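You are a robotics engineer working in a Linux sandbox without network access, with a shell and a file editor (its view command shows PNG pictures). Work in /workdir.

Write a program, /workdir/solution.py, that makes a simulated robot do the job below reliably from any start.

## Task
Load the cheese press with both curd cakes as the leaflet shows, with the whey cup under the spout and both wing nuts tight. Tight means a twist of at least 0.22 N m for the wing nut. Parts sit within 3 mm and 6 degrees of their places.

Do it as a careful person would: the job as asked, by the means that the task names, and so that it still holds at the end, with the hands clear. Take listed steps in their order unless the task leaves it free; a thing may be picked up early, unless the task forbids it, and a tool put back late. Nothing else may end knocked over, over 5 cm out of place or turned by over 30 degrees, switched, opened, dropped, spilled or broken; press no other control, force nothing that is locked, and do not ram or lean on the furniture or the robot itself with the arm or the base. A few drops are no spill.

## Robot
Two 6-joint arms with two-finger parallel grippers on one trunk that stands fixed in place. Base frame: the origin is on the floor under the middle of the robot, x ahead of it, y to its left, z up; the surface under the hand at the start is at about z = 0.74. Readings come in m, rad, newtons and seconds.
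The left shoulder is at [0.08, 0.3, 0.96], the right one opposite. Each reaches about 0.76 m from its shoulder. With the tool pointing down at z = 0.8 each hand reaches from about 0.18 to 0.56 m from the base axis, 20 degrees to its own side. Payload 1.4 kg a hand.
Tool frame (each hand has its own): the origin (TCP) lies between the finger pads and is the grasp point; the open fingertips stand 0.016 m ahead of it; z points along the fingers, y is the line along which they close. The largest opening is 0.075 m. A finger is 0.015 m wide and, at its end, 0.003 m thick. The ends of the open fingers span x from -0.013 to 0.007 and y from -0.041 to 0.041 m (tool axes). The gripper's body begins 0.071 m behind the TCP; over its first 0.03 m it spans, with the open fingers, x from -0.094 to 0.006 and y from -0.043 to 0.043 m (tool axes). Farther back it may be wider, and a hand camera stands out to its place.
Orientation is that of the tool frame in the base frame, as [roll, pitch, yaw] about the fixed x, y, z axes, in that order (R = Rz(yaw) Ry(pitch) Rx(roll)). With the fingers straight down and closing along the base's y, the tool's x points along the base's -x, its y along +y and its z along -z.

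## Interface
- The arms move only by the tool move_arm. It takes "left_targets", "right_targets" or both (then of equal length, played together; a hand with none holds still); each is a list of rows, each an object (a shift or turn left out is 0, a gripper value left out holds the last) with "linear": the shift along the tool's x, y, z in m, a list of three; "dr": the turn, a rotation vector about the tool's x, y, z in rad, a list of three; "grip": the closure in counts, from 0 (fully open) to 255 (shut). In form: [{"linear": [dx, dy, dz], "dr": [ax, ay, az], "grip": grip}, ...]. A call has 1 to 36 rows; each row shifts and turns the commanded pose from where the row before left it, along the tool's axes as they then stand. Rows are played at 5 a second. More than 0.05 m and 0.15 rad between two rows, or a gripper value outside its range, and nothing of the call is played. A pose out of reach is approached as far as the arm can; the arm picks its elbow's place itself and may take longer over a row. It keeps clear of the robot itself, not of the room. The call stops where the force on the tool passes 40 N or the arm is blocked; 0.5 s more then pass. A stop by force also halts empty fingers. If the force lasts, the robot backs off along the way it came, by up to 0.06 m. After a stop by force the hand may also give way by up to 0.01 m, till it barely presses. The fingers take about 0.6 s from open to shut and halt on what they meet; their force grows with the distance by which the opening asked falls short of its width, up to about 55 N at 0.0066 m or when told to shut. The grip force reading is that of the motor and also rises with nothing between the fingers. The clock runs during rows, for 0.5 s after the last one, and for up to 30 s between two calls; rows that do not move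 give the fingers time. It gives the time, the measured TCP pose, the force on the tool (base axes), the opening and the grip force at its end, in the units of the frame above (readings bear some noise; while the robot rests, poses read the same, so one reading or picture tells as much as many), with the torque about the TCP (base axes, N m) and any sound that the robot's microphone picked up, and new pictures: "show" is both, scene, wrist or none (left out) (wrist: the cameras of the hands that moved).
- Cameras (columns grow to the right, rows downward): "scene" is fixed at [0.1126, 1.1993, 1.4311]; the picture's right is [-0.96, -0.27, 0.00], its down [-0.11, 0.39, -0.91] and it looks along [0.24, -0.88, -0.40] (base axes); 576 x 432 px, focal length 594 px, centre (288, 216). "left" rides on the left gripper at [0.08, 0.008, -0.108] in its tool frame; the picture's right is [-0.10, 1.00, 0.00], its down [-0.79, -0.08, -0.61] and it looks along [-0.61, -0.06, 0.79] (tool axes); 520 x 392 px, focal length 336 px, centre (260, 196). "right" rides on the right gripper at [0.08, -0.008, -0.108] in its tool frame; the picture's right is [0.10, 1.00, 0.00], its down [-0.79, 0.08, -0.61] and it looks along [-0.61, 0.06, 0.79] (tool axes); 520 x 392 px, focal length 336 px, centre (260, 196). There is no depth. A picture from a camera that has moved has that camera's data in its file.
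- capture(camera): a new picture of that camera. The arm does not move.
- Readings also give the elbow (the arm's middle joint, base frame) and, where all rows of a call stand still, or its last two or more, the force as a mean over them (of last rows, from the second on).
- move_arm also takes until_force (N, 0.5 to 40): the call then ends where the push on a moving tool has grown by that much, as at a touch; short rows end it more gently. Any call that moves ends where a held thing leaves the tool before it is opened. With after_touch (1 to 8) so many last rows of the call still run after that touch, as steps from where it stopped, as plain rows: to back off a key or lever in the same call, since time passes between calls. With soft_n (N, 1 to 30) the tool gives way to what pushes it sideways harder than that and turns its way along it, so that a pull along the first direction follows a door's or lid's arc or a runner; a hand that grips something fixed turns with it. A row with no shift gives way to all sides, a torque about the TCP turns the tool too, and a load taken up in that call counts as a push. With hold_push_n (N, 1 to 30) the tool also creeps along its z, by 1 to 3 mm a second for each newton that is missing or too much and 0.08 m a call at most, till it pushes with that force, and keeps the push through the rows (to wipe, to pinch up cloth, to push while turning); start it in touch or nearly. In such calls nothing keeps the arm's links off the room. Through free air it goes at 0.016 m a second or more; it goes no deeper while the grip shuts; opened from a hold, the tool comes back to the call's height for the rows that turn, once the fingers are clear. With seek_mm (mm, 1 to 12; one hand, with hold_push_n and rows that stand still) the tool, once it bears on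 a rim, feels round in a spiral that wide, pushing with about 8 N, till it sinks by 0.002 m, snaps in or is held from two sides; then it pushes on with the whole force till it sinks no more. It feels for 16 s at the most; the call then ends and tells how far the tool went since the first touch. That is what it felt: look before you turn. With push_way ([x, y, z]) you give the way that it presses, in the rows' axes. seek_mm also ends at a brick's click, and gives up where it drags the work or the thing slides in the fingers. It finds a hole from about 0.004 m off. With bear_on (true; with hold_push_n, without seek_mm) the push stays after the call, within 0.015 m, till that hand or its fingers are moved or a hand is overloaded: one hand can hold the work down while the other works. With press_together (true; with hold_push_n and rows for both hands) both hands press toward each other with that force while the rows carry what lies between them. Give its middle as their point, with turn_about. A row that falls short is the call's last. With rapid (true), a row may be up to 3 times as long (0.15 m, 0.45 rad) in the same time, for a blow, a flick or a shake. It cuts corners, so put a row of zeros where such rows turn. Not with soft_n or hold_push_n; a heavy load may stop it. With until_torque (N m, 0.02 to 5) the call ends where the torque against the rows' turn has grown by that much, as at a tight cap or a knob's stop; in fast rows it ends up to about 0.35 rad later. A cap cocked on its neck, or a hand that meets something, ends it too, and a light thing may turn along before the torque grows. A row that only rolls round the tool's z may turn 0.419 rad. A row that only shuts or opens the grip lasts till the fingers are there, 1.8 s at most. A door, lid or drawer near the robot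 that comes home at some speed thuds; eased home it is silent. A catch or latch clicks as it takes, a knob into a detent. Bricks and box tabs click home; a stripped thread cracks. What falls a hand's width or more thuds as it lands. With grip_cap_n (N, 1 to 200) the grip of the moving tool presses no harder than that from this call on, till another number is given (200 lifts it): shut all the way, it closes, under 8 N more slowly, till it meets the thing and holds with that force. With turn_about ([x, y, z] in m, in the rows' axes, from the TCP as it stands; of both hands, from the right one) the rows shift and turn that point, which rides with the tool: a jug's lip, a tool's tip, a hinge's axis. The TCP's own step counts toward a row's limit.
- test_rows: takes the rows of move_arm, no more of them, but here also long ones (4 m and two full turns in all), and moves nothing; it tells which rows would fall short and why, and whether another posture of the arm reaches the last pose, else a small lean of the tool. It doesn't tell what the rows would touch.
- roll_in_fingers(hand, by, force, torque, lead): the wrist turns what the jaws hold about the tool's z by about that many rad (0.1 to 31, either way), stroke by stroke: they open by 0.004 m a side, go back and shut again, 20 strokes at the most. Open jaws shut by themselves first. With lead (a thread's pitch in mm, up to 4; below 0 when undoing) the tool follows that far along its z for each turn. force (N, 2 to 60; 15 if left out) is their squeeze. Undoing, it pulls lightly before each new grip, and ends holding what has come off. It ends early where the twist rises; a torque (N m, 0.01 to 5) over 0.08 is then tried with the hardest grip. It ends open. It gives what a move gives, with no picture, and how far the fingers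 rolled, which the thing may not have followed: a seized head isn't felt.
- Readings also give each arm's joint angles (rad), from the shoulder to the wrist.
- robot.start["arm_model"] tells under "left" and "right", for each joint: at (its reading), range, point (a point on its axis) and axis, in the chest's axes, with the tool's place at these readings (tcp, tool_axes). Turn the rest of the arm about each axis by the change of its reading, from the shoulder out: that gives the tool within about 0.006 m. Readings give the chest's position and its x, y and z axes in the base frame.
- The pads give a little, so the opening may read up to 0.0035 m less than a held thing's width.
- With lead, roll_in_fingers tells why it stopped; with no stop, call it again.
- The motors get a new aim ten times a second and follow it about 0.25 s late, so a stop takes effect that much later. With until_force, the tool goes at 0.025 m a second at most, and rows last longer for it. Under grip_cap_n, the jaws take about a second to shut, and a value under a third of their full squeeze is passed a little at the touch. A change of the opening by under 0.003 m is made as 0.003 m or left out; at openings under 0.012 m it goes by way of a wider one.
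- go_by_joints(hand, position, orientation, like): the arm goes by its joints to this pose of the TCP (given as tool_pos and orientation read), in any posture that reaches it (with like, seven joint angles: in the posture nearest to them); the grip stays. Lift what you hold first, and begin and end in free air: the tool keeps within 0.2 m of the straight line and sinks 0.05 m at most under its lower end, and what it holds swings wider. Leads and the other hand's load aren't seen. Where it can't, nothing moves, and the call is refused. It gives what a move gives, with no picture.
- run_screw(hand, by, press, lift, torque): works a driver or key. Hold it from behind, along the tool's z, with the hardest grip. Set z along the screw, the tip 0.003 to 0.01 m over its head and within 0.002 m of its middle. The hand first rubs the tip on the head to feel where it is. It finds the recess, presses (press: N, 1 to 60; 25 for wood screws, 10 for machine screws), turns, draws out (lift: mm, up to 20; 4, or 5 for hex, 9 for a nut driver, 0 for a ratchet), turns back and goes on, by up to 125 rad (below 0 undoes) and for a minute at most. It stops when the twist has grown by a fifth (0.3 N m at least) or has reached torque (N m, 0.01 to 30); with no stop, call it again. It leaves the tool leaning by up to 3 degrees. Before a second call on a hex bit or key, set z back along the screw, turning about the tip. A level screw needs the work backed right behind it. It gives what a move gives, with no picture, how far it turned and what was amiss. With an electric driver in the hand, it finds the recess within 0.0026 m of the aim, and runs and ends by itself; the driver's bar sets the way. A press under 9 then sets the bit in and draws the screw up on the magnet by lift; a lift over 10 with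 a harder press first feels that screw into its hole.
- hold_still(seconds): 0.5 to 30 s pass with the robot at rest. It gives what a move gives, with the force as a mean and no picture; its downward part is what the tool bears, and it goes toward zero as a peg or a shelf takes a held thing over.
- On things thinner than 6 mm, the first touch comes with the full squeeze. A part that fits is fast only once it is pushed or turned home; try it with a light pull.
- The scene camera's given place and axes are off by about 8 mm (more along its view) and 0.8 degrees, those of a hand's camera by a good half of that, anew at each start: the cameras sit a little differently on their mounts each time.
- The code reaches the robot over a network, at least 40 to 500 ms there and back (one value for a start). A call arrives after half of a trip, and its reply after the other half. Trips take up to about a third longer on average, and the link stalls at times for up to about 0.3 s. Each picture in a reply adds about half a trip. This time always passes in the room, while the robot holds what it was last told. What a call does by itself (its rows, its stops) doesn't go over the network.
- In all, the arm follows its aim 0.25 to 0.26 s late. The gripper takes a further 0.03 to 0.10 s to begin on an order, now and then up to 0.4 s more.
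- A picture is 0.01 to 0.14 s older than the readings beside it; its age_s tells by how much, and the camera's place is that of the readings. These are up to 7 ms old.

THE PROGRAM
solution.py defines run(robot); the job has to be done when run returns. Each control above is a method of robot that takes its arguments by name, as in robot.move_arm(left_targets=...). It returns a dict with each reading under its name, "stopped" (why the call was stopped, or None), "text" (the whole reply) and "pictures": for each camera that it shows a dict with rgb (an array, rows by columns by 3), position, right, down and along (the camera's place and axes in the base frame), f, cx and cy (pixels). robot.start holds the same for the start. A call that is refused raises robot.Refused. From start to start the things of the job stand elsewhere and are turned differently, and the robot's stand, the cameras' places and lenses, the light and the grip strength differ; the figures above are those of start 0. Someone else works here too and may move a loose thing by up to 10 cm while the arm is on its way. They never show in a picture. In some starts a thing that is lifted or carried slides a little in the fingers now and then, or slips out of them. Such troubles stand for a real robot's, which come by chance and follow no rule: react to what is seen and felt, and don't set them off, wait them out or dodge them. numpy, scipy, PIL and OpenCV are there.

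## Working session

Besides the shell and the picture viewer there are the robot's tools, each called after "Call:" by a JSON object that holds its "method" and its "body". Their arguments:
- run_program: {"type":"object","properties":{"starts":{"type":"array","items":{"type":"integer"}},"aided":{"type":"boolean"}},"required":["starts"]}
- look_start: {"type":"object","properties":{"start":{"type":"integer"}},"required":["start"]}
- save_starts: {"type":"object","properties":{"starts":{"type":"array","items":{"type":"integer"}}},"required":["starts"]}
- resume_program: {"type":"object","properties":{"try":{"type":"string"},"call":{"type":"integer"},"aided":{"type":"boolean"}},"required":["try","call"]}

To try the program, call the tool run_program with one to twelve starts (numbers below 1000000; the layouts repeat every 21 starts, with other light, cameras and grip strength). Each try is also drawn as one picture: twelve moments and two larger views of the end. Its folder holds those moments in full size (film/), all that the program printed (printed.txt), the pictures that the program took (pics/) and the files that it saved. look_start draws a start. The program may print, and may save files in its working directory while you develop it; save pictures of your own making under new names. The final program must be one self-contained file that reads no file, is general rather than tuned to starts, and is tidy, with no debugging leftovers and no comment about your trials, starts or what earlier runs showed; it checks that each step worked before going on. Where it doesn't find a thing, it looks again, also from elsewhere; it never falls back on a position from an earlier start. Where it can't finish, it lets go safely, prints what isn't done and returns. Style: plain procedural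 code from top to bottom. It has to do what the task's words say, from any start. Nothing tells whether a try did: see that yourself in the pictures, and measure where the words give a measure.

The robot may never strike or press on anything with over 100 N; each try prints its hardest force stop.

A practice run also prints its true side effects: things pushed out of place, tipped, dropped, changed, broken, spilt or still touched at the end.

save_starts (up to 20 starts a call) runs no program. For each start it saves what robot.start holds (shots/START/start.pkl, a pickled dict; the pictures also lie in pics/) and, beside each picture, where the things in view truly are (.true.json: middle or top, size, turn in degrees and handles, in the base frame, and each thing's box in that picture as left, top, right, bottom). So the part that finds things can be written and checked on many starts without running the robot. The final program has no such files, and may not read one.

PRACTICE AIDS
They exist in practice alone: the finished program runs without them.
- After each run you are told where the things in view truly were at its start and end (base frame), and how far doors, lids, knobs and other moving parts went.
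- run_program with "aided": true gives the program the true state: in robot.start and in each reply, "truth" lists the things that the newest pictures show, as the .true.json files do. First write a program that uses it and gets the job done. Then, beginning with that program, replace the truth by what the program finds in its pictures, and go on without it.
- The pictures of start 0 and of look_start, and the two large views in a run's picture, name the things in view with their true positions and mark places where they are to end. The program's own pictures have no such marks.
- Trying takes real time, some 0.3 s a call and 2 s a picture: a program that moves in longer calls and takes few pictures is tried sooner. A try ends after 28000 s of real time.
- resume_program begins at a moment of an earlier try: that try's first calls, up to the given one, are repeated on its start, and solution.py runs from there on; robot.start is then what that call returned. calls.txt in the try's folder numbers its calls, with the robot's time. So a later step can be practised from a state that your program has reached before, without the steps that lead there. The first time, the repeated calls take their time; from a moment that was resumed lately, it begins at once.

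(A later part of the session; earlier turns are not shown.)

View /workdir/dev/m.png

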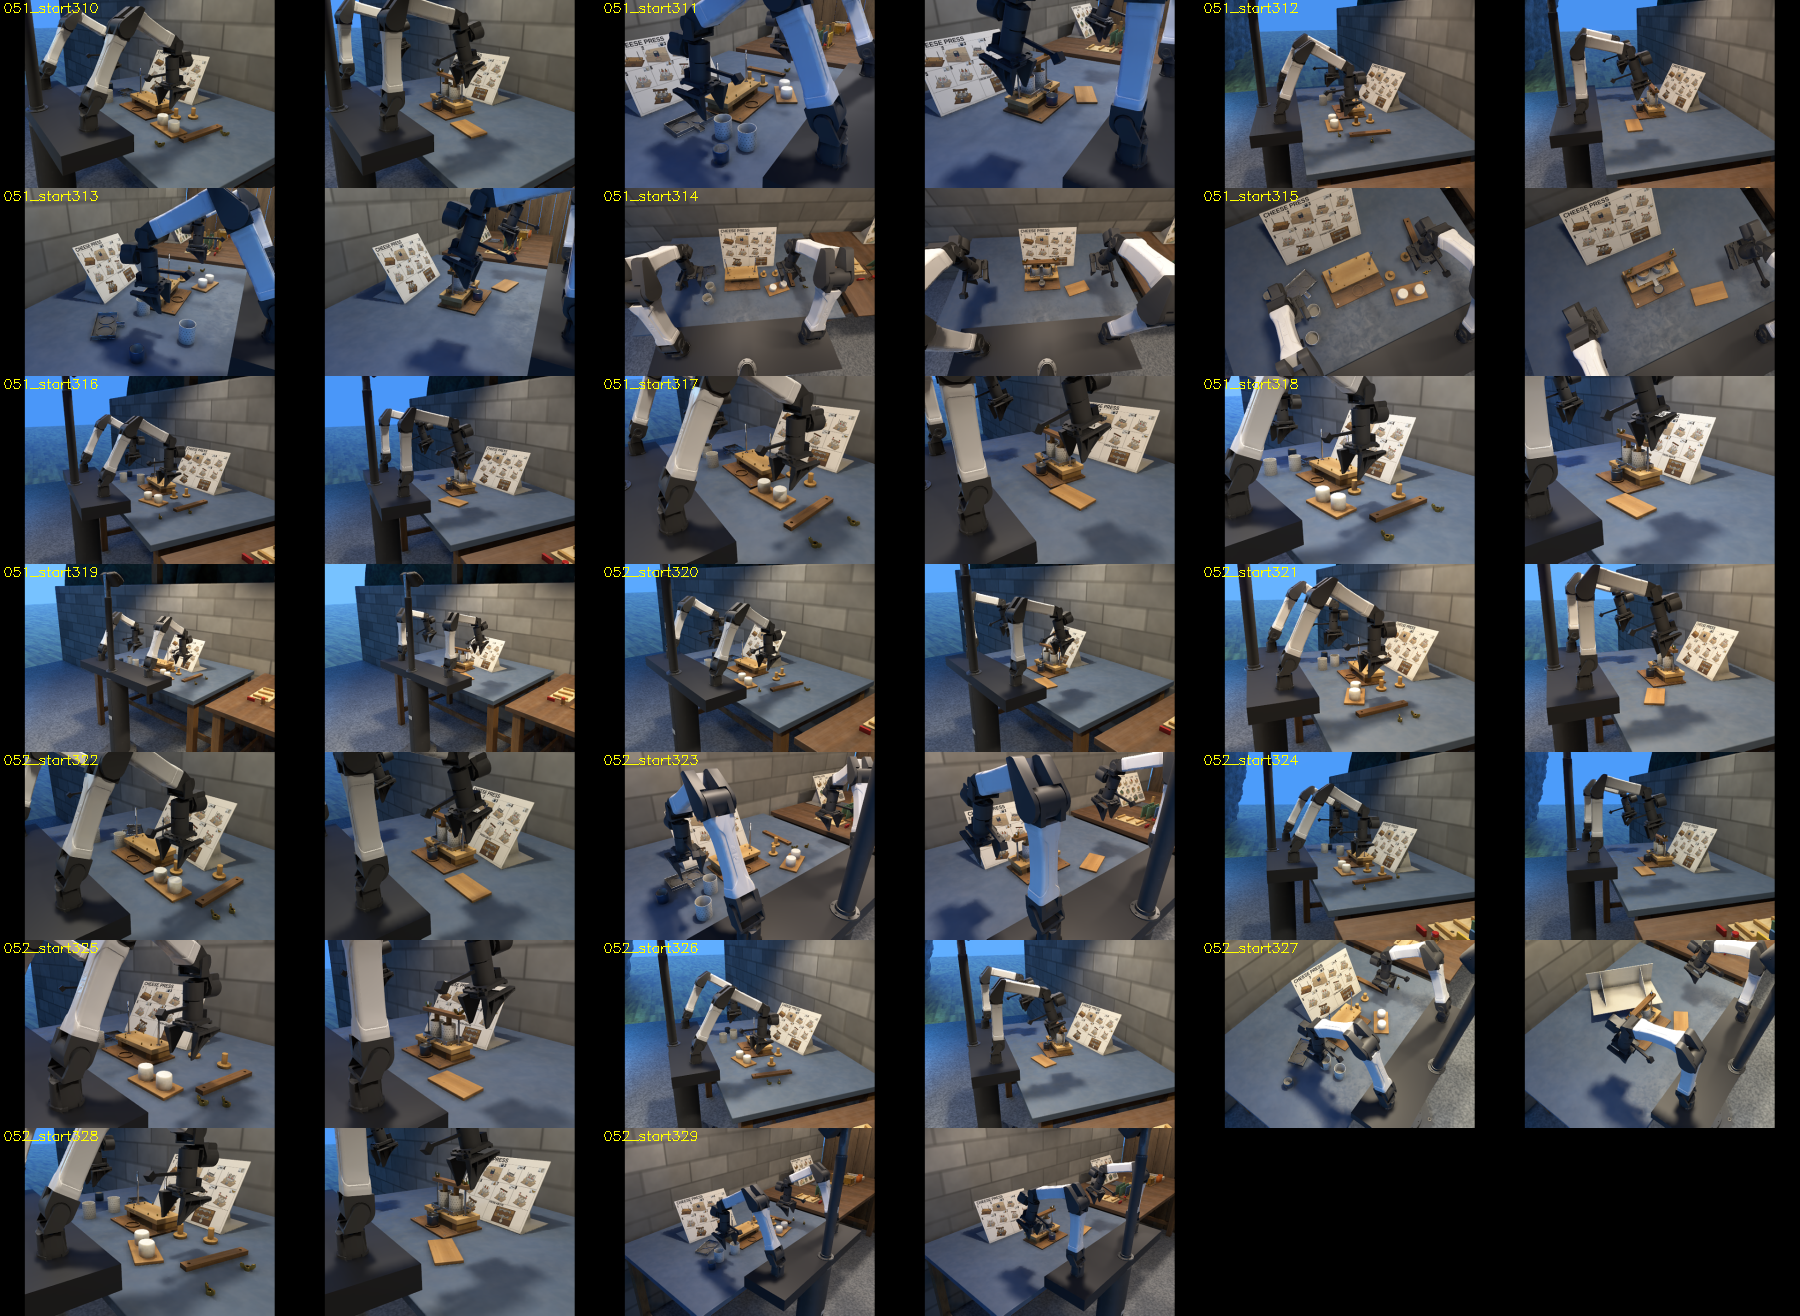

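```bash
cd /workdir; cat dev/src/25_parts.py dev/src/45_search.py
```

```text
# ---------------------------------------------------------------- the parts and the hand

PLATE = 0.010
BED = 0.062
ROD_Y = 0.100
ROD_TOP = 0.210
CUP_X = -0.0893
MOULD_Y = 0.040
SIDES = (1, -1)

PRESS = model(
    box(-0.124, 0.0623, -0.1343, 0.1343, 0.002, PLATE, 'tb'),
    box(-0.058, 0.058, -0.1245, 0.1245, 0.0434, BED),
    tube(CUP_X, 0, 0.0254, 0.0309, PLATE, 0.0165, 'tbif'),
    *[box(-0.05, 0.05, s * 0.1 - 0.015, s * 0.1 + 0.015, PLATE, 0.0434, '') for s in SIDES],
    *[tube(0, s * ROD_Y, 0, 0.00385, BED, ROD_TOP, 'ts') for s in SIDES],
    *[tube(0, s * ROD_Y, 0, 0.0089, BED, 0.064, 't') for s in SIDES],
    *[tube(a * x, s * y, 0, 0.0026, BED, 0.0696, 'sb')
      for a in SIDES for s in SIDES for x, y in ((0.0491, 0.055), (0.0278, 0.0873))])

PAN = model(
    box(-0.0437, 0.0437, -0.0825, 0.0825, 0, 0.0037, 't'),
    box(0.0416, 0.0437, -0.0825, 0.0825, 0.0037, 0.0175, 't'),
    box(-0.0749, -0.0437, -0.0116, 0.0116, 0, 0.0037, 't'),
    *[box(-0.0437, 0.0437, s * 0.0804, s * 0.0825, 0.0037, 0.0175, 't') for s in SIDES],
    *[box(-0.0437, -0.0416, s * 0.0123, s * 0.0825, 0.0037, 0.0175, 't') for s in SIDES],
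    *[box(-0.0749, -0.0437, s * 0.0095, s * 0.0116, 0.0037, 0.0119, 't') for s in SIDES],
    *[tube(0, s * MOULD_Y, 0.0306, 0.0334, 0.0037, 0.0079, 'tif') for s in SIDES], gleam=0.55)

WING = np.array([(8, 2.8), (15.8, 5.5), (21.8, 14.4), (20.2, 21.2), (18.1, 22.1), (11.2, 20.1), (8, 12)]) / 1000
WINGS = [[[(s * x, y, z) for x, z in WING] for y in (-0.0019, 0.0019)] for s in SIDES]
CAKE = [(0, 0), (0.0225, 0), (0.0247, 0.0014), (0.0255, 0.004), (0.0255, 0.041),
        (0.0248, 0.0434), (0.0229, 0.0452), (0, 0.0452)]

SHAPES = dict(
    press=PRESS,
    pan=PAN,
    cup=model(tube(0, 0, 0.0215, 0.0245, 0.0015, 0.044, 'tsbi'), tube(0, 0, 0, 0.023, 0, 0.002, '')),
    mould=model(tube(0, 0, 0.0281, 0.0296, 0, 0.070, 'tsbi'), tube(0, 0, 0, 0.0281, 0, 0.0035, '')),
    board=model(box(-0.085, 0.085, -0.045, 0.045, 0, 0.012)),
    cake=model(tube(0, 0, 0, 0.0255, 0.004, 0.041, 's', CAKE), tube(0, 0, 0, 0.0225, 0, 0.045, '')),
    follower=model(tube(0, 0, 0, 0.026, 0.001, 0.0118), tube(0, 0, 0, 0.011, 0.0142, 0.054),
                   tube(0, 0, 0, 0.0105, 0, 0.014, '')),
    bar=model(box(-0.12, 0.12, -0.016, 0.016, 0, 0.016),
              *[tube(s * ROD_Y, 0, 0, 0.0048, 0.0159, 0.016, 't') for s in SIDES]),
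    nut=model(tube(0, 0, 0.004, 0.00885, 0, 0.0122, 'tsbi'), *[block(np.vstack(faces), faces) for faces in WINGS]))

WEIGHTS = dict(cup=1.1, pan=2.5, mould=0.4, cake=0.9, follower=0.3, bar=0.8, nut=0.3)

# A finger as (x, y, z) from its gripping face: its thick straight back and its thin slanted edge.
FINGER_BACK = np.array([(6.5, 2.6, 15.5), (6.7, 3.0, 11.5), (6.7, 4.3, 6.5), (6.7, 6.2, -3.5),
                        (6.7, 7.8, -14.5), (6.7, 12.5, -24), (6.7, 15.5, -32.5),
                        (6.7, 18.4, -39.5), (6.7, 21.3, -45.5), (6.7, 24.7, -53.5)]) / 1000
FINGER_EDGE = np.array([(6.5, 0.2, 15.8), (-3, 0.2, 15.5), (-6.1, 0.1, 13.5), (-8.8, 0.1, 10.2),
                        (-14.6, 0, 4.5), (-19.5, 0.3, -1.8), (-25, 0.7, -7.5), (-32.4, 1, -16),
                        (-40, 1.5, -24.2), (-50, 2.2, -34.5)]) / 1000
FINGER_TIP = np.vstack([FINGER_BACK[:5], FINGER_EDGE[:8], [(0.0067, 0, -0.016), (-0.0324, 0.004, -0.016)]])
FINGER_ROOT = np.vstack([FINGER_BACK[4:], FINGER_EDGE[7:], [(0.0067, 0, -0.016), (0.0067, 0.002, -0.066),
                         (0.0067, 0.025, -0.066), (-0.088, 0.003, -0.066), (-0.088, 0.015, -0.066)]])
FINGERS = [model(block(FINGER_TIP * (1, s, 1), [FINGER_EDGE * (1, s, 1), FINGER_BACK * (1, s, 1)]),
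                 block(FINGER_ROOT * (1, s, 1)), step=0.007) for s in SIDES]
PALM = model(box(-0.094, 0.006, -0.048, 0.048, -0.101, -0.064, ''),
             tube(-0.044, 0, 0, 0.032, -0.2, -0.101, ''),
             box(-0.145, -0.075, -0.032, 0.032, -0.205, -0.135, ''), step=0.018)
CAMERA = model(box(0.068, 0.108, -0.024, 0.024, -0.138, -0.098, ''),
               box(-0.015, 0.07, -0.01, 0.01, -0.132, -0.112, ''), step=0.014)


# ---------------------------------------------------------------- searching the table

CELL = 0.003
PLAN = np.stack(np.meshgrid(np.arange(0.15, 0.78, CELL), np.arange(-0.7, 0.7, CELL), indexing='ij'), -1)


def rectangle(x, y, z):
    return np.array([(x, y, z), (-x, y, z), (-x, -y, z), (x, -y, z), (x, y, z)])


def pattern(lines, colour, spots, period=0.0):
    """What marks a part from above: level edges, spots of a colour, and its turn of symmetry."""
    points, ways = along_lines(lines, sum(norm(np.diff(line, axis=0), axis=1).sum() for line in lines) / 48)
    return Record(points=points, ways=ways, colour=colour, spots=np.array(spots, float), period=period)


PATTERNS = dict(
    press=pattern([rectangle(0.058, 0.1245, BED), rectangle(0.124, 0.1343, PLATE)[1:3],
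                   circle(CUP_X, 0, 0.028, 0.0165)], 'warm', rectangle(0.04, 0.08, BED), np.pi / 2),
    board=pattern([rectangle(0.085, 0.045, 0.012)], 'warm', rectangle(0.078, 0.038, 0.012), np.pi),
    cake=pattern([circle(0, 0, 0.0245, 0.044)], 'white', circle(0, 0, 0.016, 0.045, 6)),
    mould=pattern([circle(0, 0, 0.0285, 0.070)], 'cold', circle(0, 0, 0.02, 0.070, 6)),
    follower=pattern([circle(0, 0, 0.026, 0.0115), circle(0, 0, 0.011, 0.054)], 'warm',
                     np.vstack([circle(0, 0, 0.02, 0.0115, 5), circle(0, 0, 0.006, 0.054, 3)])),
    bar=pattern([rectangle(0.12, 0.016, 0.016)], 'warm', [(x, 0.008, 0.016) for x in np.linspace(-0.113, 0.113, 7)], np.pi),
    pan=pattern([rectangle(0.0422, 0.0815, 0.018), *[circle(0, s * MOULD_Y, 0.032, 0.005) for s in SIDES],
                 *[np.array([(-0.074, s * 0.01, 0.011), (-0.043, s * 0.01, 0.011)]) for s in SIDES]],
                'cold', rectangle(0.03, 0.06, 0.005), 2 * np.pi),
    cup=pattern([circle(0, 0, 0.0215, 0.044)], 'cold', circle(0, 0, 0.014, 0.044, 6)),
    nut=pattern([circle(0, 0, 0.009, 0.012), rectangle(0.02, 0.002, 0.018)], 'warm',
                [(x, 0, 0.012) for x in (-0.016, -0.009, 0.009, 0.016)], np.pi))
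STANDING = np.array([0.004, 0.004, 0.0001, 0.0005, 0.0005, 0.06])
ROUGH = np.array([0.004, 0.004, 0.002, 0.008, 0.008, 0.04])


def plan_layers(views, height, colour):
    """Edges in eight directions and a colour, as the views show them on a level plane."""
    sums = np.zeros((WAYS + 2, *PLAN.shape[:2]), np.float32)
    cells = np.dstack([PLAN, np.full(PLAN.shape[:2], height)])
    for view in views:
        ahead = carry(inv(camera_of(view)), cells)
        pixels = project(view, ahead)
        shown = (ahead[..., 2] > 0.06) & in_picture(view, pixels, 3) & (ahead[..., 2] < 0.6)
        for shape, at in hand_parts(view.opening)[:3]:
            to_part = inv(at) @ mount_of(view.arm)
            low = shown & (pixels[..., 1] > 0.28 * view.size[1])
            shown[low] = ~covered(shape, carry(to_part, ahead[low]), to_part[:3, 3], 0.0015)
        column, row = np.round(pixels[shown]).astype(int).T
        by_x, by_y = [rate[shown] for rate in np.gradient(pixels, axis=(0, 1))]
        weight = np.minimum(np.abs(by_x[:, 0] * by_y[:, 1] - by_x[:, 1] * by_y[:, 0]) / 10, 1)
        for way, angle in enumerate(np.arange(WAYS) * np.pi / WAYS):
            tangent = by_x * np.cos(angle) + by_y * np.sin(angle)
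            sums[way][shown] += weight / 255 * view.maps[1, way_index(tangent[:, ::-1] * (-1, 1)), row, column]
        sums[WAYS][shown] += weight / 255 * view.colours[colour][row, column]
        sums[-1][shown] += weight
    sums[:WAYS] += 0.005
    sums[WAYS] += 0.02
    return np.pad(sums[:-1] / (sums[-1] + 0.04), ((0, 0), (64, 64), (64, 64)))


def likely_places(views, kind, floor, allowed):
    """The places where the pattern of a part matches best."""
    marks = PATTERNS[kind]
    layers = {z: plan_layers(views, floor + z, marks.colour)
              for z in set(np.r_[marks.points[:, 2], marks.spots[:, 2]].round(4))}

    def mean_at(points, channels):
        total = 0
        for (i, j), z, channel in zip(np.round(points[:, :2] / CELL).astype(int) + 64, points[:, 2].round(4), channels):
            total = total + layers[z][channel, i:i + PLAN.shape[0], j:j + PLAN.shape[1]]
        return total / len(points)

    count = int(marks.period * norm(marks.points[:, :2], axis=1).max() / 0.005) + 1
    yaws = (np.arange(count) - count // 2) * marks.period / count
    best, best_yaw = np.zeros(PLAN.shape[:2]), np.zeros(PLAN.shape[:2])
    for yaw in yaws:
        turned = upright(0, 0, 0, yaw)
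        score = (mean_at(carry(turned, marks.points), way_index(carry(turned, marks.ways)))
                 * mean_at(carry(turned, marks.spots), [WAYS] * len(marks.spots)) * allowed)
        best_yaw[score > best] = yaw
        best = np.maximum(best, score)
    places = []
    for _ in range(7):
        cell = np.unravel_index(best.argmax(), best.shape)
        if best[cell] > 0.06:
            places.append((best[cell], upright(*PLAN[cell], floor, best_yaw[cell])))
        best[norm(PLAN - PLAN[cell], axis=2) < 0.012] = 0
    return places


def judge_place(views, kind, pose, spread, apart_from):
    """Fit the whole model at a likely place; gives how well it matches and the better pose."""
    prior, fits = np.diag(np.square(spread)), []
    for view in sorted(views, key=lambda view: norm(camera_of(view)[:3, 3] - pose[:3, 3])):
        seen = inv(camera_of(view)) @ pose
        if seen[2, 3] > 0.05 and len(fits) < 4:
            fit = fit_edges(view, SHAPES[kind], seen, prior, blockers(view, apart_from, False))
            if fit:
                fits.append((fit, camera_of(view) @ fit.pose))
    if not fits:
        return 0.0, pose
    weights = np.array([fit.count for fit, _ in fits])
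    share = weights @ [fit.share for fit, _ in fits] / (weights.sum() + 12)
    return share, max(fits, key=lambda pair: pair[0].count * pair[0].share)[1]


def search(views, kind, floor=TABLE, within=2.0, slack=1.0, apart_from=None):
    """Places of a kind of part where nothing else is known to stand, the clearest first.
    A thing that is missed is sought within some way of where it was."""
    allowed = np.ones(PLAN.shape[:2], np.float32)
    if apart_from:
        allowed *= norm(PLAN - place_of(apart_from)[:2, 3], axis=2) < within
    cells = np.c_[PLAN.reshape(-1, 2), np.full(allowed.size, floor + 0.004)]
    for thing in known_things(apart_from):
        local, margin = carry(inv(thing.pose), cells), (0.006, 0.006, 0)
        inside = ((local > thing.shape.low - margin) & (local < thing.shape.high + margin)).all(1)
        allowed[inside.reshape(allowed.shape)] = 0
    found = []
    for score, pose in likely_places(views, kind, floor, allowed):
        share, pose = judge_place(views, kind, pose, slack * ROUGH, apart_from)
        found.append(Record(share=share, pose=upright(*pose[:2, 3], floor, yaw_of(pose)), score=score * share))
    return sorted(found, key=lambda place: -place.score)
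```

```bash
cd /workdir; cat dev/src/60_look.py dev/src/20_shapes.py
```

```text
# ---------------------------------------------------------------- looking

PRESS_VIEWS = ((0.72, 0.40, 1.00, -0.45, 0.25), (0.62, 0.36, 0.98, 0.0, 0.15), (0.25, 0.40, 0.99, 0.75, 0.35),
               (0.75, 0.42, 0.96, -0.55, 0.7), (0.45, 0.37, 0.95, 0.1, 0.65, 0.3))
TABLE_VIEWS = ((0.30, 0.24, 0.99, 0.0, 0.0), (0.15, 0.44, 0.97, -0.1, 0.2), (-0.25, 0.44, 0.97, 0.0, 0.2),
               (-0.45, 0.27, 0.98, 0.0, 0.0), (-0.05, 0.33, 0.98, 0.0, 0.05))
SIDE_VIEWS = ((0.1, 0.26, 1.0, 1.2, 0.0), (0.1, 0.26, 1.0, -1.2, 0.0))
REST = (-0.05, 0.30, 0.98, 0.0, 0.3)
PARTS = dict(board=1, cake=2, mould=2, follower=2, bar=1, pan=1, cup=1, nut=2)


def take_view(arm):
    return make_view(arm, world.robot.capture(camera=arm.name)['pictures'][arm.name])


def steady_view(arm):
    """A view that is aligned to the press.  If it does not fit, the arm gets time to come to rest."""
    view = take_view(arm)
    if not align(view):
        take_reading(world.robot.hold_still(seconds=1.5))
        view = take_view(arm)
        align(view)
    return view


def look(arm, *heeded, least=0.5):
    """Measure all that the hand's camera shows, and note how clearly each thing is seen."""
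    view = steady_view(arm)
    first = [thing for thing in world.things if thing is world.press or thing.holder or thing in heeded]
    for thing in first:
        thing.share = measure(view, thing, least if thing in heeded else 0.5, True)
    for thing in world.things:
        if thing not in first:
            thing.share = measure(view, thing)
    return view


def sight(arm, thing, *heeded):
    """Look, and insist on seeing a thing.  One that was approached in vain before may show only faintly."""
    view = look(arm, thing, *heeded, least=np.clip(0.62 - 0.07 * len(thing.tried), 0.36, 0.5))
    thing.lost = not thing.share and not thing.holder
    if not thing.share:
        raise Trouble(f'the {thing.kind} is not where it was')
    return view


def around_shoulder(arm, bearing, reach, height, turn, lean, spin=0.0):
    """A tool pose by its place from the shoulder; angles count toward the robot's middle."""
    heading = -arm.side * bearing
    position = (arm.base[0] + reach * np.cos(heading), arm.base[1] + reach * np.sin(heading), height)
    return leaning(position, heading - arm.side * turn, lean, arm.side * spin)


def rest(arm):
    pose = around_shoulder(arm, *REST)
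    if norm((pose - tool_of(arm))[:3, 3]) > 0.03:
        travel(arm, pose)


def survey(stations, aside=0.0):
    """Take pictures of the table from high up; the fingers and the press in them calibrate the arms."""
    views = []
    for arm in world.arms:
        for bearing, *station in stations:
            follow(arm, solve_joints(arm, around_shoulder(arm, bearing + aside, *station))[0])
            views.append(take_view(arm))
            measure_fingers(views[-1])
            for place in [] if world.press else search(views[-1:], 'press', slack=4):
                if place.share > 0.65 and not world.press:
                    world.press = add_thing('press', place.pose, STANDING * (6, 6, 1, 1, 1, 1))
            if world.press:
                measure(views[-1], world.press)
        follow(arm, solve_joints(arm, around_shoulder(arm, *REST))[0])
    return views


def floors_for(kind):
    return (TABLE + SHAPES['board'].high[2], TABLE) if kind == 'cake' else (TABLE,)


def find_parts():
    for arm in world.arms:
        measure_fingers(take_view(arm))
        slide(arm, (REST[2] - tool_of(arm)[2, 3]) * UP, 0.025)
    for aside in (0, -0.14, -0.07):
        views = survey(PRESS_VIEWS + TABLE_VIEWS, aside)
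        for kind, count in PARTS.items():
            for floor in floors_for(kind):
                for place in search(views, kind, floor) if world.press and len(all_of(kind)) < count else []:
                    new = all(norm((place.pose - twin.pose)[:2, 3]) > 0.03 for twin in all_of(kind))
                    if new and len(all_of(kind)) < count and place.share > (0.45 if kind == 'board' else 0.58):
                        add_thing(kind, place.pose, STANDING)
        missing = [kind for kind, count in PARTS.items() if len(all_of(kind)) < count and kind != 'board']
        if not missing:
            return
    raise Trouble('not found: ' + ', '.join(missing))


def bearing_of(arm, point):
    return np.arctan2(*(point - arm.base)[1::-1])


def nearest_arm(point):
    return world.arms[int(point[1] < 0)]


def overlook(arm, point, aside, away, slant=0.0):
    """A tool pose from which the camera shows a point over the fingertips, from about so far away."""
    heading, leans = bearing_of(arm, point) + aside, sorted((0.05, 0.25, 0.45, 0.6), key=lambda lean: abs(lean - slant))
    return reachable(arm, [leaning(point, heading, lean)
                           @ frame((away + more) * np.array([0.38, 0, -0.925]) - arm.mount[:3, 3])
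                           for more in (0, 0.04, 0.08, 0.14) for lean in leans])


def spot(thing, views, within, least):
    """Search views for a thing that is not where it was."""
    places = [place for floor in floors_for(thing.kind)
              for place in search(views, thing.kind, floor, within, apart_from=thing)]
    best = max([place for place in places if place.share > least], key=lambda place: place.score, default=None)
    if best:
        reset_thing(thing, best.pose, STANDING)
        thing.lost = False
    return best is not None


def look_over(thing, point, aside, away, views, slant=0.0):
    """Add a view of a point, if an arm gets there, and follow up neighbours that have been pushed."""
    arm = nearest_arm(point)
    rest(other_than(arm))
    if arm.opening < OPEN - 0.004:
        set_grip(arm, OPEN)
    try:
        travel(arm, overlook(arm, point, aside, away, slant))
    except Trouble:
        return False
    views.append(look(arm, thing))
    for other in loose_things():
        if other is not thing and other.share == 0:
            other.lost = not spot(other, views, 0.2, 0.7)
    return True


def confirm(thing, pose, views):
    """Look closely, from several sides, at a pose in which a thing seems to lie."""
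    before, shares = thing.pose, []
    reset_thing(thing, pose, TUMBLED)
    thing.lost, thing.unsure = False, thing.kind in HOLLOW
    for aside in (0.4, -0.4, 0.9, -0.9, 0):
        if len(shares) < 2 and look_over(thing, middle_of(thing), aside, 0.2, views) and thing.share is not None:
            shares.append(thing.share)
    thing.lost = max(shares, default=0) < 0.65 or min(shares) < 0.5 or not can_rest(thing, thing.pose)
    if thing.lost:
        reset_thing(thing, before, STANDING)
    return not thing.lost


def check_ends(thing):
    """The outline of a hollow part that has dropped fits either way round, so look which end is open."""
    if not thing.unsure:
        return
    middle, axis, votes, views = middle_of(thing), thing.pose[:2, 2], [], []
    across = np.arctan2(*axis[::-1]) - bearing_of(nearest_arm(middle), middle)
    for aside in sorted((0, 0.45, -0.45, 0.9, -0.9),
                        key=lambda aside: abs(aside) / 9 - norm(axis) * abs(np.cos(across - aside))):
        if len(votes) < 2 and look_over(thing, middle, aside, 0.2, views, 0.5 * norm(axis)) and thing.share:
            votes += end_votes(views[-1], thing)
    thing.unsure = len(votes) < 2 or not all(votes)
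    if 2 * sum(votes) < len(votes):
        reset_thing(thing, thing.pose @ frame(thing.shape.high[2] * UP, (np.pi, 0, 0)), TUMBLED / 2)


def stands_free(thing):
    return gap_to_others(thing, shifted(thing.pose, 0.004 * UP)) > 0.002


def spot_fallen(thing, views):
    """Search views for a thing that may have toppled, or dropped onto the press."""
    likely = [place.pose for floor in floors_for(thing.kind)
              for place in search(views, thing.kind, floor, apart_from=thing)[:2]]
    for seat in open_seats(thing.kind).values():
        likely.append(over_seat(seat, 0))
        if seat.base.kind == 'mould':
            likely += [shifted(attitude, over_seat(seat, seat.mouth + thing.shape.middle[2] / 2)[:3, 3])
                       for attitude in attitudes(thing.kind) if tilt_of(attitude) < 1.2]
    places = search_fallen(views, thing, likely)
    for _ in range(3):
        if places[0].evidence > 12 and confirm(thing, places[0].pose, views):
            return True
        others = [place for place in places if norm((place.pose - places[0].pose)[:3, 3]) > 0.02]
        places = [weigh_pose(views, thing, place.pose) for place in places[:12] + others[:12]]
        places.sort(key=lambda place: -place.evidence)
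    return False


def find_again(thing):
    """Look for a thing over its last place and the way it came, then around these, then all over the table."""
    last, first, views = thing.pose[:3, 3], thing.source, []
    middle, heights = (last + first) / 2, relief(thing)[1]
    stations = [(last, 0), (middle, 0.8), (first, -0.8), (last + (0.12, 0, 0), -0.3), (middle + (-0.1, 0, 0), 0.3),
                (middle + (0, 0.13, 0), 0.9), (middle + (0, -0.13, 0), -0.9)]
    for count, (point, aside) in enumerate(stations):
        if look_over(thing, np.r_[point[:2], heights[cells_of(point)]], aside, 0.3 + 0.01 * count, views):
            within, share = norm((last - first)[:2]) + 0.16 + 0.04 * count, thing.share or 0
            seen = spot(thing, views, within, max(0.64, share - 0.03)) or share > 0.7
            thing.lost = not seen
            if seen and (stands_free(thing) or confirm(thing, thing.pose, views)):
                return
        if count in (2, 6) and views and spot_fallen(thing, views):
            return
    for arm in world.arms:
        rest(arm)
    views += survey(PRESS_VIEWS + TABLE_VIEWS + SIDE_VIEWS)
    if not spot(thing, views, 2.0, 0.6) and not spot_fallen(thing, views):
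        raise Missing(f'the {thing.kind} cannot be found')


# ---------------------------------------------------------------- solid models

def block(corners, lines=()):
    """A convex solid, with the polylines of it that show in pictures."""
    corners = np.array(corners, float)
    hull = ConvexHull(corners)
    return Record(planes=np.unique(hull.equations.round(6), axis=0), faces=corners[hull.simplices],
                  lines=[np.array(line, float) for line in lines])


def box(x0, x1, y0, y1, z0, z1, shows='tsb'):
    """Shows its top, side and bottom edges as the letters say."""
    ring = [(x0, y0), (x1, y0), (x1, y1), (x0, y1), (x0, y0)]
    top, bottom = [(x, y, z1) for x, y in ring], [(x, y, z0) for x, y in ring]
    lines = [top] * ('t' in shows) + [bottom] * ('b' in shows)
    return block(top + bottom, lines + list(zip(top[1:], bottom[1:])) * ('s' in shows))


def polar(x, y, radius, z, angle):
    return np.c_[x + radius * np.cos(angle), y + radius * np.sin(angle), z + 0 * angle]


def circle(x, y, radius, z, count=48):
    return polar(x, y, radius, z, np.linspace(0, 2 * np.pi, count + 1))


def tube(x, y, inner, outer, z0, z1, shows='tsb', profile=None):
    """An upright tube; besides the letters of a box, i is its inner rim and f its inner foot.
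    Its side may show as a turned profile of (radius, height)."""
    profile = np.array(profile or [(outer, z0), (outer, z1)])
    rims = dict(t=profile[-1], b=profile[0], i=(inner, z1), f=(inner, z0))
    return Record(size=(x, y, inner, outer, z0, z1), sides=[(x, y, profile)] * ('s' in shows),
                  lines=[circle(x, y, *rims[key]) for key in shows if key in rims])


def along_lines(lines, step):
    """Evenly spaced points on polylines, and the directions there."""
    points, ways = [np.zeros((0, 3))], [np.zeros((0, 3))]
    for line in lines:
        legs = np.diff(line, axis=0)
        ends = np.r_[0, np.cumsum(norm(legs, axis=1))]
        count = max(1, round(ends[-1] / step))
        at = (np.arange(count) + 0.5) * ends[-1] / count
        leg = np.searchsorted(ends, at) - 1
        points.append(line[leg] + unit(legs[leg]) * (at - ends[leg])[:, None])
        ways.append(unit(legs[leg]))
    return np.vstack(points), np.vstack(ways)


def skin_of(solid, step):
    """Points that cover the outside of a solid."""
    if hasattr(solid, 'size'):
        x, y, _, outer, z0, z1 = solid.size
        return np.vstack([circle(x, y, outer, z, int(6.3 * outer / step) + 4)
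                          for z in np.linspace(z0, z1, int((z1 - z0) / step) + 2)])
    count = int(np.ptp(solid.faces, axis=1).max() / step) + 2
    mix = np.array([(a, b, count - a - b) for a in range(count + 1) for b in range(count + 1 - a)])
    points = (mix @ solid.faces / count).reshape(-1, 3)
    points = points[np.unique(np.round(points / step), axis=0, return_index=True)[1]]
    return np.vstack([points, np.unique(solid.faces.reshape(-1, 3), axis=0)])


def model(*solids, step=0.009, gleam=0.0):
    blocks = [s.planes for s in solids if hasattr(s, 'planes')]
    most = max([len(planes) for planes in blocks], default=1)
    points, ways = along_lines([line for s in solids for line in s.lines], 0.001)
    skin = np.vstack([skin_of(s, step) for s in solids])
    return Record(
        planes=np.array([np.resize(planes, (most, 4)) for planes in blocks]).reshape(-1, most, 4),
        tubes=np.array([s.size for s in solids if hasattr(s, 'size')]).reshape(-1, 6),
        sides=[side for s in solids for side in getattr(s, 'sides', ())],
        points=points, ways=ways, skin=skin, low=skin.min(0), high=skin.max(0),
        middle=(skin.min(0) + skin.max(0)) / 2, gleam=gleam, squeeze=np.eye(3))


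def squeezed(shape, along, ratio):
    return Record(**{**vars(shape), 'squeeze': np.eye(3) - (1 - ratio) * np.outer(along, along)})


def outline(shape, eye):
    """Edge points and their directions, with the sides of round solids as the eye sees them."""
    lines, eye = [], eye @ inv(shape.squeeze)
    for x, y, profile in shape.sides:
        toward, away = np.arctan2(eye[1] - y, eye[0] - x), np.hypot(eye[0] - x, eye[1] - y)
        (radius, z), (out, up) = profile[:-1].T, np.diff(profile, axis=0).T
        spread = np.arccos(np.clip((radius + out / (up + 1e-9) * (eye[2] - z)) / away, -1, 1))
        for s in SIDES:
            lines += [polar(x, y, *profile[k:k + 2].T, toward + s * spread[k])
                      for k in np.flatnonzero(np.sin(spread) > 0.01)]
            lines += [polar(x, y, *profile[k + 1], toward + s * np.linspace(*spread[k:k + 2], 16))
                      for k in np.flatnonzero(np.diff(spread))]
    points, ways = along_lines(lines, 0.001)
    return np.vstack([shape.points, points]) @ shape.squeeze, np.vstack([shape.ways, ways]) @ shape.squeeze


def covered(shape, points, eye, grow):
    """Which points the shape, grown a little, hides from the eye."""
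    points, ray = points @ inv(shape.squeeze), (eye - points) @ inv(shape.squeeze)
    normals, level = shape.planes[..., :3], shape.planes[..., 3] - grow
    rate = np.tensordot(ray, normals, (1, 2)) + 1e-12
    cut = -(np.tensordot(points, normals, (1, 2)) + level) / rate
    inside = np.where(rate > 0, cut, 1).min(2, initial=1) - np.where(rate < 0, cut, 0).max(2, initial=0)

    x, y, inner, outer, z0, z1 = shape.tubes.T
    ends = (np.stack([z0 - grow, z1 + grow])[:, None] - points[:, 2:]) / (ray[:, 2:] + 1e-12)
    first, last = np.maximum(ends.min(0), 0), np.minimum(ends.max(0), 1)
    dx, dy = points[:, :1] - x, points[:, 1:2] - y
    flat = ray[:, :1] ** 2 + ray[:, 1:2] ** 2 + 1e-12
    nearest = -(dx * ray[:, :1] + dy * ray[:, 1:2]) / flat
    chords = []
    for radius in (outer + grow, np.maximum(inner - grow, 0) * (inner > 0)):
        half = np.sqrt(np.maximum(nearest ** 2 - (dx ** 2 + dy ** 2 - radius ** 2) / flat, 0))
        chords.append(np.maximum(np.minimum(last, nearest + half) - np.maximum(first, nearest - half), 0))
    return np.hstack([inside, chords[0] - chords[1]]).max(1) * norm(ray, axis=1) > 0.0003


def distance(shape, points):
    """Distance of points from the shape; negative inside."""
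    to_blocks = (np.tensordot(points, shape.planes[..., :3], (1, 2)) + shape.planes[..., 3]).max(2)
    x, y, inner, outer, z0, z1 = shape.tubes.T
    radius = np.hypot(points[:, :1] - x, points[:, 1:2] - y)
    side = np.maximum(radius - outer, np.where(inner > 0, inner - radius, -1))
    end = np.maximum(z0 - points[:, 2:], points[:, 2:] - z1)
    to_tubes = np.where(np.minimum(side, end) > 0, np.hypot(side, end), np.maximum(side, end))
    return np.hstack([to_blocks, to_tubes]).min(1)
```

```bash
cd /workdir; cat dev/src/40_vision.py; cat dev/t_smoke.py; ls dev/*.py | tr '\n' ' '; ls runs | tr '\n' ' ' | tail -c 2500
```

```text
# ---------------------------------------------------------------- fitting models to pictures

MISFIT = np.diag(np.square([0.00015] * 3 + [0.001] * 3))
SLIPPED = np.array([0.004, 0.0005, 0.004, 0.03, 0.1, 0.03])
NUDGED = np.array([0.005, 0.005, 0.0015, 0, 0, 0.08])
LENGTHWISE = np.array([0.012, 0, 0, 0, 0, 0])  # only the ends of the bar show that it has slid this way
WAYS = 8
SWELL = 0.8  # pixels by which blur may widen or narrow a whole outline


def as_bytes(shares):
    return np.round(255 * np.array(shares)).astype(np.uint8)


def make_view(arm, picture):
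    """A picture with maps of its edges in eight directions: sharp, wider and widest."""
    rgb = np.asarray(picture['rgb'], np.float32)
    soft = cv2.GaussianBlur(rgb, (0, 0), 0.9)
    gain = 17.5 / (45 + cv2.blur(rgb.mean(2), (7, 7)))[..., None]
    gx, gy = gain * cv2.Sobel(soft, -1, 1, 0), gain * cv2.Sobel(soft, -1, 0, 1)
    xx, xy, yy = [(a * b).sum(2) for a, b in ((gx, gx), (gx, gy), (gy, gy))]
    maps = [[], [], []]
    for angle in np.arange(WAYS) * np.pi / WAYS:
        lead = float(np.cos(2 * angle)) * (xx - yy) + float(2 * np.sin(2 * angle)) * xy
        edge = np.maximum(lead / np.sqrt(xx + yy + 4) - 0.5, 0)
        edge /= edge + 5
        for level, size in zip(maps, (1, 3, 7)):
            level.append(cv2.GaussianBlur(cv2.dilate(edge, np.ones((size, size))), (0, 0), 0.3 + 0.35 * size))
    warm = np.clip((np.log((soft[..., 0] + 8) / (soft[..., 2] + 8)) - 0.15) / 0.25, 0, 1)
    white = np.clip((soft.min(2) / np.percentile(soft.min(2), 70) - 1) / 0.5, 0, 1) * (1 - warm)
    return Record(arm=arm, q=arm.q, opening=arm.opening, image=cv2.GaussianBlur(rgb, (0, 0), 0.6),
                  maps=as_bytes(maps), colours=dict(warm=as_bytes(warm), cold=as_bytes(1 - warm), white=as_bytes(white)),
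                  focal=picture['f'], centre=np.array([picture['cx'], picture['cy']]) - 0.5,
                  size=np.array(rgb.shape[1::-1]))


def camera_of(view):
    return chain(view.arm, view.q + joint_errors(view.arm, view.q))[0] @ mount_of(view.arm)


def project(view, points):
    return view.focal * points[..., :2] / np.maximum(points[..., 2:], 0.02) + view.centre


def in_picture(view, pixels, border):
    return ((pixels > border) & (pixels < view.size - 1 - border)).all(-1)


def image_edges(view, seen, points, ways):
    """Pixels and normals of edge points, and how the pixels move with the pose."""
    nudges = np.eye(6)[:, None] * 1e-6
    pixels = project(view, carry(seen, points))
    tangent = unit(project(view, carry(seen, points + 1e-5 * ways)) - pixels)
    moved = project(view, carry(seen, points + nudges[..., :3] + np.cross(nudges[..., 3:], points)))
    return pixels, tangent[:, ::-1] * (-1, 1), np.moveaxis(moved - pixels, 0, 2) / 1e-6


def blockers(view, apart_from, fresh=True):
    """All solids that may hide something, in the camera's frame, with a margin for each."""
    from_base = inv(camera_of(view))
    found = [(t.shape, from_base @ place_of(t), 0.0005) for t in world.things if t is not apart_from and not t.lost]
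    for arm in world.arms:
        if arm is view.arm:
            found += [(shape, inv(mount_of(arm)) @ at, 0.001) for shape, at in hand_parts(view.opening)[:3]]
        elif fresh:
            found += [(shape, from_base @ tool_of(arm) @ at, 0.003) for shape, at in hand_parts(arm.opening)]
    return found


def visible_edges(view, shape, seen, others, whole=False):
    """Edge points of a shape that show in the view, or would in a boundless one, a few pixels apart."""
    eye = inv(seen)[:3, 3]
    points, ways = outline(shape, eye)
    ahead = carry(seen, points)
    pixels = project(view, ahead)
    length = norm(project(view, carry(seen, points + 0.001 * ways)) - pixels, axis=1)
    keep = np.diff(np.floor(np.cumsum(length) / 4), prepend=0) > 0
    keep &= whole | (ahead[:, 2] > 0.04) & in_picture(view, pixels, 4)
    keep[keep] = ~covered(shape, points[keep], eye, -0.0001)
    for other, at, margin in others:
        keep[keep] = ~covered(other, carry(inv(at), ahead[keep]), inv(at)[:3, 3], margin)
    return points[keep], ways[keep]


def way_index(normals):
    return np.round(np.arctan2(normals[:, 1], normals[:, 0]) * WAYS / np.pi).astype(int) % WAYS


def edge_worth(pixels, normals):
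    """Edges that lie on top of each other in the picture count only once."""
    one, other = np.nonzero(cdist(pixels, pixels) < 8)
    apart = pixels[one] - pixels[other]
    across = (apart * normals[one]).sum(1)
    return np.minimum(1.6 / np.bincount(one, np.exp(-across ** 2 / 4 - (apart ** 2).sum(1) / 12.5)), 1)


def search_pose(view, pixels, normals, rates, worth, prior):
    """Coarse fit: draw poses from the prior and close in on those whose edges meet the picture's."""
    chosen = np.searchsorted(np.cumsum(worth), np.linspace(0, 0.999 * worth.sum(), min(len(pixels), 160)))
    pixels, way, rates = pixels[chosen], way_index(normals[chosen]), rates[chosen]
    values, vectors = np.linalg.eigh(prior)
    rates = rates @ (vectors * np.sqrt(np.maximum(values, 0)))
    random = np.random.default_rng(0)
    draws = 1.3 * random.normal(size=(2500, 6))
    for _ in range(6):
        scatter = np.sqrt(np.mean(np.var(draws[:100] @ rates.reshape(-1, 6).T, axis=0)))
        at = np.clip(np.round(pixels + np.tensordot(draws, rates, (1, 2))), 0, view.size - 1).astype(int)
        score = view.maps[int(scatter > 2.5) + int(scatter > 7), way, at[..., 1], at[..., 0]].mean(1) / 255
        best = draws[np.argsort(0.004 * (draws ** 2).sum(1) - score)[:30]]
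        draws = np.vstack([best[random.integers(0, 30, 700)], best])
        draws[:700] += 0.6 * random.normal(size=(700, 30)) @ (best - best.mean(0)) / np.sqrt(30)
    return vectors * np.sqrt(np.maximum(values, 0)) @ best[:5].mean(0)


def find_edges(view, pixels, normals, reach, gleam):
    """How far along its normal each point is from an edge, and how clear that edge is.
    On gleaming parts, thin bright lines count as edges too."""
    steps = np.arange(-reach - 2, reach + 2.1, 0.5)
    strip = 0
    for aside in (-1.3, 0, 1.3):
        at = pixels[:, None] + steps[:, None] * normals[:, None] + aside * normals[:, None, ::-1] * (1, -1)
        strip = strip + cv2.remap(view.image, at.astype(np.float32), None, cv2.INTER_CUBIC,
                                  borderMode=cv2.BORDER_REPLICATE) / 3
    ridge = np.maximum(2 * strip[:, 2:-2] - strip[:, 4:] - strip[:, :-4], 0)
    slope = np.hypot(norm(strip[:, 3:-1] - strip[:, 1:-3], axis=2), gleam * norm(ridge, axis=2))
    slope *= 140 / (45 + strip.mean((1, 2)))[:, None]
    before, here, after = slope[:, :-2], slope[:, 1:-1], slope[:, 2:]
    clear = np.where((here >= before) & (here > after) & (here > 3), here / (here + 12), 0)
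    offset = steps[3:-3] + 0.25 * (before - after) / np.minimum(before - 2 * here + after, -1e-6)
    best = (clear * np.exp(-2 * (steps[3:-3] / reach) ** 2)).argmax(1)[:, None]
    offset, clear = [np.take_along_axis(a, best, 1)[:, 0] for a in (offset, clear)]
    return np.where(clear > 0, offset, 0), clear


def fit_edges(view, shape, seen, prior, others, edges=None):
    """Fit the pose of a shape, or of given edges, in the camera's frame; None if too little is in view."""
    def posed(x):
        return seen @ frame(x[:3], x[3:])

    x = np.zeros(6)
    for stage, reach in enumerate((0, 4, 3, 2.5, 2, 2)):
        if stage in (0, 1, 3):
            points, ways = edges or visible_edges(view, shape, posed(x), others)
            if len(points) < 12:
                return None
        pixels, normals, rates = image_edges(view, posed(x), points, ways)
        across = np.einsum('ni,nij->nj', normals, rates)
        if stage in (0, 1, 3):
            worth = edge_worth(pixels, normals)
        if stage == 0:
            if np.mean(across @ prior * across) * 6 > 1.5:
                x = search_pose(view, pixels, normals, rates, worth, prior)
            continue
        offset, clear = find_edges(view, pixels, normals, reach, shape.gleam)
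        wanted, miss = offset + across @ x, offset
        outward = np.sign(((pixels - pixels.mean(0)) * normals).sum(1))
        for _ in range(4):
            weight = worth * clear / (1 + (miss * 4 / reach) ** 2) ** 2
            swell = weight * outward / (weight.sum() + SWELL ** -2)
            weighted = across.T * weight - np.outer(across.T * weight @ outward, swell)
            info, pull = weighted @ across, weighted @ wanted
            x = prior @ np.linalg.solve(np.eye(6) + info @ prior, pull)
            miss = wanted - across @ x
            miss -= outward * (swell @ miss)
    return Record(info=info, pull=pull, x=x, pose=posed(x), count=worth.sum(),
                  share=np.average(np.minimum(2 * clear, 1) * (np.abs(miss) < 1), weights=worth),
                  surprise=np.sqrt(max(x @ (pull - info @ x), 0)))


def camera_twists(arm, seen, twists):
    """How the pose of something in a camera's frame changes with each unknown."""
    camera = adjoint(inv(mount_of(arm))) @ tool_twists(arm)
    camera[:, arm.index[MOUNT]] += np.eye(6)
    return twists - adjoint(inv(seen)) @ camera


def learn(fit, twists, misfit=MISFIT):
    """Kalman update from a fit."""
    spread = twists @ world.cov
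    gain = spread.T @ inv(np.eye(6) + fit.info @ (spread @ twists.T + misfit))
    world.cov -= gain @ fit.info @ spread
    world.cov = (world.cov + world.cov.T) / 2
    correct(gain @ fit.pull)


def align(view):
    """Fit the press and all that sits on it as one body, which shows if the arm is farther off than usual.
    False if they are in view and do not fit."""
    press, from_base = world.press, inv(camera_of(view))
    points, ways = [], []
    for thing in [press] + [thing for thing in world.things if thing.done and thing.kind != 'nut']:
        edges = visible_edges(view, thing.shape, from_base @ thing.pose, blockers(view, thing))
        points.append(carry(inv(press.pose) @ thing.pose, edges[0]))
        ways.append(edges[1] @ (inv(press.pose) @ thing.pose)[:3, :3].T)
    edges = np.vstack(points), np.vstack(ways)
    if len(edges[0]) < 80:
        return True
    seen, play = from_base @ press.pose, view.arm.index[PLAY]
    twists = camera_twists(view.arm, seen, thing_twists(press))
    prior, wider = twists @ world.cov @ twists.T + MISFIT, twists[:, play] * PLAY_SPREAD
    fits = {more: fit_edges(view, press.shape, seen, prior + more * wider @ wider.T, [], edges) for more in (0, 3, 16)}
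    more = max(fits, key=lambda more: fits[more].share - 0.018 * np.sqrt(more) - 0.02 * max(fits[more].surprise, 3))
    if fits[more].share < 0.55 or fits[more].surprise > 4:
        return False
    world.cov[play, play] += more * PLAY_SPREAD ** 2
    learn(fits[more], twists, 4 * MISFIT)
    return True


def measure(view, thing, least=0.65, heeded=False):
    """Update the filter from one thing in a view; gives the share of its edges that was found.
    A heeded thing that fits badly where it should be is tried again as if it had shifted."""
    seen = inv(camera_of(view)) @ place_of(thing)
    twists = camera_twists(view.arm, seen, thing_twists(thing))
    prior, others = twists @ world.cov @ twists.T + MISFIT, blockers(view, thing)
    fit = fit_edges(view, thing.shape, seen, prior, others)
    if fit is None:
        return None
    if heeded and thing.kind == 'bar' and not thing.done:
        again = fit_edges(view, thing.shape, seen, prior + np.diag(LENGTHWISE ** 2), others)
        if again and again.share > max(least, fit.share + 0.08):
            loosen(thing, LENGTHWISE)
            fit, prior = again, prior + np.diag(LENGTHWISE ** 2)
    if heeded and thing.kind != 'press' and fit.count > 30:
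        spread, axes = (SLIPPED, inv(thing.pose)) if thing.holder else (NUDGED, frame(turn=-turn_of(thing.pose)))
        moves = adjoint(axes) * spread
        again = fit_edges(view, thing.shape, seen, prior + moves @ moves.T, others) if fit.share < 0.7 else None
        if again and again.share > max(least + 0.08, fit.share + 0.15):
            loosen(thing, spread, axes)
            fit = again
        elif fit.surprise > 4 and fit.share > least + 0.05:
            loosen(thing, spread / 4, axes)
            fit.surprise /= 2
    if fit.share < least or fit.surprise > (6 if heeded else 4):
        return 0.0 if fit.count > 30 and fit.share < 0.5 else None
    learn(fit, twists)
    return fit.share


def measure_fingers(view):
    """The camera's mount follows from where the open fingers show."""
    arm = view.arm
    lines = [line * (1, s, 1) + (0, s * view.opening / 2, 0) for s in SIDES for line in (FINGER_EDGE[1:], FINGER_BACK)]
    shape = model(block(np.eye(4, 3) * 0.001, lines))
    seen = inv(mount_of(arm))
    twists = camera_twists(arm, seen, tool_twists(arm))
    fit = fit_edges(view, shape, seen, twists @ world.cov @ twists.T + MISFIT, [])
    if fit is None or fit.share < 0.45:
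        return False
    learn(fit, twists)
    return True


# smoke test of the traced program on a logged run
from rp import *
import sys
run,ck,n=sys.argv[1],int(sys.argv[2]),int(sys.argv[3])
trace(False)
d=pickle.load(open(f'/workdir/runs/{run}/ck_{ck:02d}.pkl','rb'))
replay(run,ck,d['calls']+n)
dev/ba0.py dev/ba1.py dev/ba2.py dev/cand_051.py dev/cand_052.py dev/crop.py dev/drops.py dev/dv.py dev/ed.py dev/edge.py dev/ex1.py dev/fallback_035.py dev/fallback_049.py dev/fing.py dev/gz.py dev/kin1.py dev/lib0.py dev/lib1.py dev/mont.py dev/plot.py dev/pp.py dev/press.py dev/press_v3.py dev/press_v4.py dev/rep.py dev/rp.py dev/seq.py dev/shapes.py dev/steps.py dev/t.py dev/t1.py dev/t2.py dev/t_al.py dev/t_ba.py dev/t_bar.py dev/t_bar2.py dev/t_cake.py dev/t_cal.py dev/t_cupview.py dev/t_drop.py dev/t_ends.py dev/t_ends2.py dev/t_ends3.py dev/t_err.py dev/t_fall.py dev/t_fall2.py dev/t_feas.py dev/t_fing.py dev/t_grips.py dev/t_kp.py dev/t_lag.py dev/t_len.py dev/t_meet.py dev/t_nut.py dev/t_off.py dev/t_off2.py dev/t_plan.py dev/t_rep.py dev/t_rep2.py dev/t_rep3.py dev/t_shape.py dev/t_shape2.py dev/t_shape3.py dev/t_shape4.py dev/t_shape5.py dev/t_shape6.py dev/t_slip.py dev/t_smoke.py dev/t_thr.py dev/t_tips.py dev/t_up.py dev/t_views.py dev/t_wall.py dev/t_z.py dev/wrap_drops.py dev/wrap_plain.py dev/zoom.py 002_start8 003_start8 004_start0 005_start0 006_start0 007_start0 009_start1 009_start2 009_start3 010_start1 010_start14 010_start2 011_start0 011_start1 012_start0 012_start1 012_start3 013_start0 013_start1 014_start1 015_start1 016_start1 017_start0 017_start14 017_start2 017_start3 018_start3 019_start3 020_start3 021_start3 022_start3 023_start3 024_start3 025_start3 026_start3 027_start3 028_start3 029_start3 030_start3 031_start3 032_start21 032_start22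 032_start23 032_start25 032_start26 032_start27 032_start35 033_start28 033_start29 033_start30 033_start31 033_start32 033_start33 033_start34 033_start36 033_start37 033_start56 034_start38 034_start39 034_start40 034_start42 034_start43 034_start44 035_start41 035_start45 035_start46 035_start47 035_start48 035_start49 035_start51 035_start52 035_start53 035_start54 036_start100 036_start101 036_start102 036_start103 036_start47 036_start49 036_start51 036_start52 037_start104 037_start105 037_start106 037_start107 037_start108 037_start109 037_start110 037_start42 037_start43 037_start46 038_start109 038_start200 038_start201 038_start202 038_start203 038_start204 038_start205 038_start206 038_start207 038_start208 038_start46 039_start109 039_start200 039_start201 039_start202 039_start203 039_start204 039_start205 039_start206 039_start207 039_start208 039_start46 040_start200 040_start201 040_start202 040_start203 040_start204 040_start205 040_start206 040_start207 041_start200 041_start201 041_start202 041_start203 041_start204 041_start205 041_start206 041_start207 042_start200 042_start201 042_start202 042_start203 042_start204 042_start205 043_start201 044_start201 045_start200 045_start201 045_start202 045_start203 045_start204 045_start205 045_start206 045_start207 046_start201 047_start204 048_start200 049_start300 049_start301 049_start302 049_start303 049_start304 049_start305 049_start306 049_start307 049_start308 049_start309 050_start109 050_start201 050_start204 050_start302 050_start304 050_start306 050_start309 050_start46 051_start310 051_start311 051_start312 051_start313 051_start314 051_start315 051_start316 051_start317 051_start318 051_start319 052_start320 052_start321 052_start322 052_start323 052_start324 052_start325 052_start326 052_start327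 052_start328 052_start329 
```

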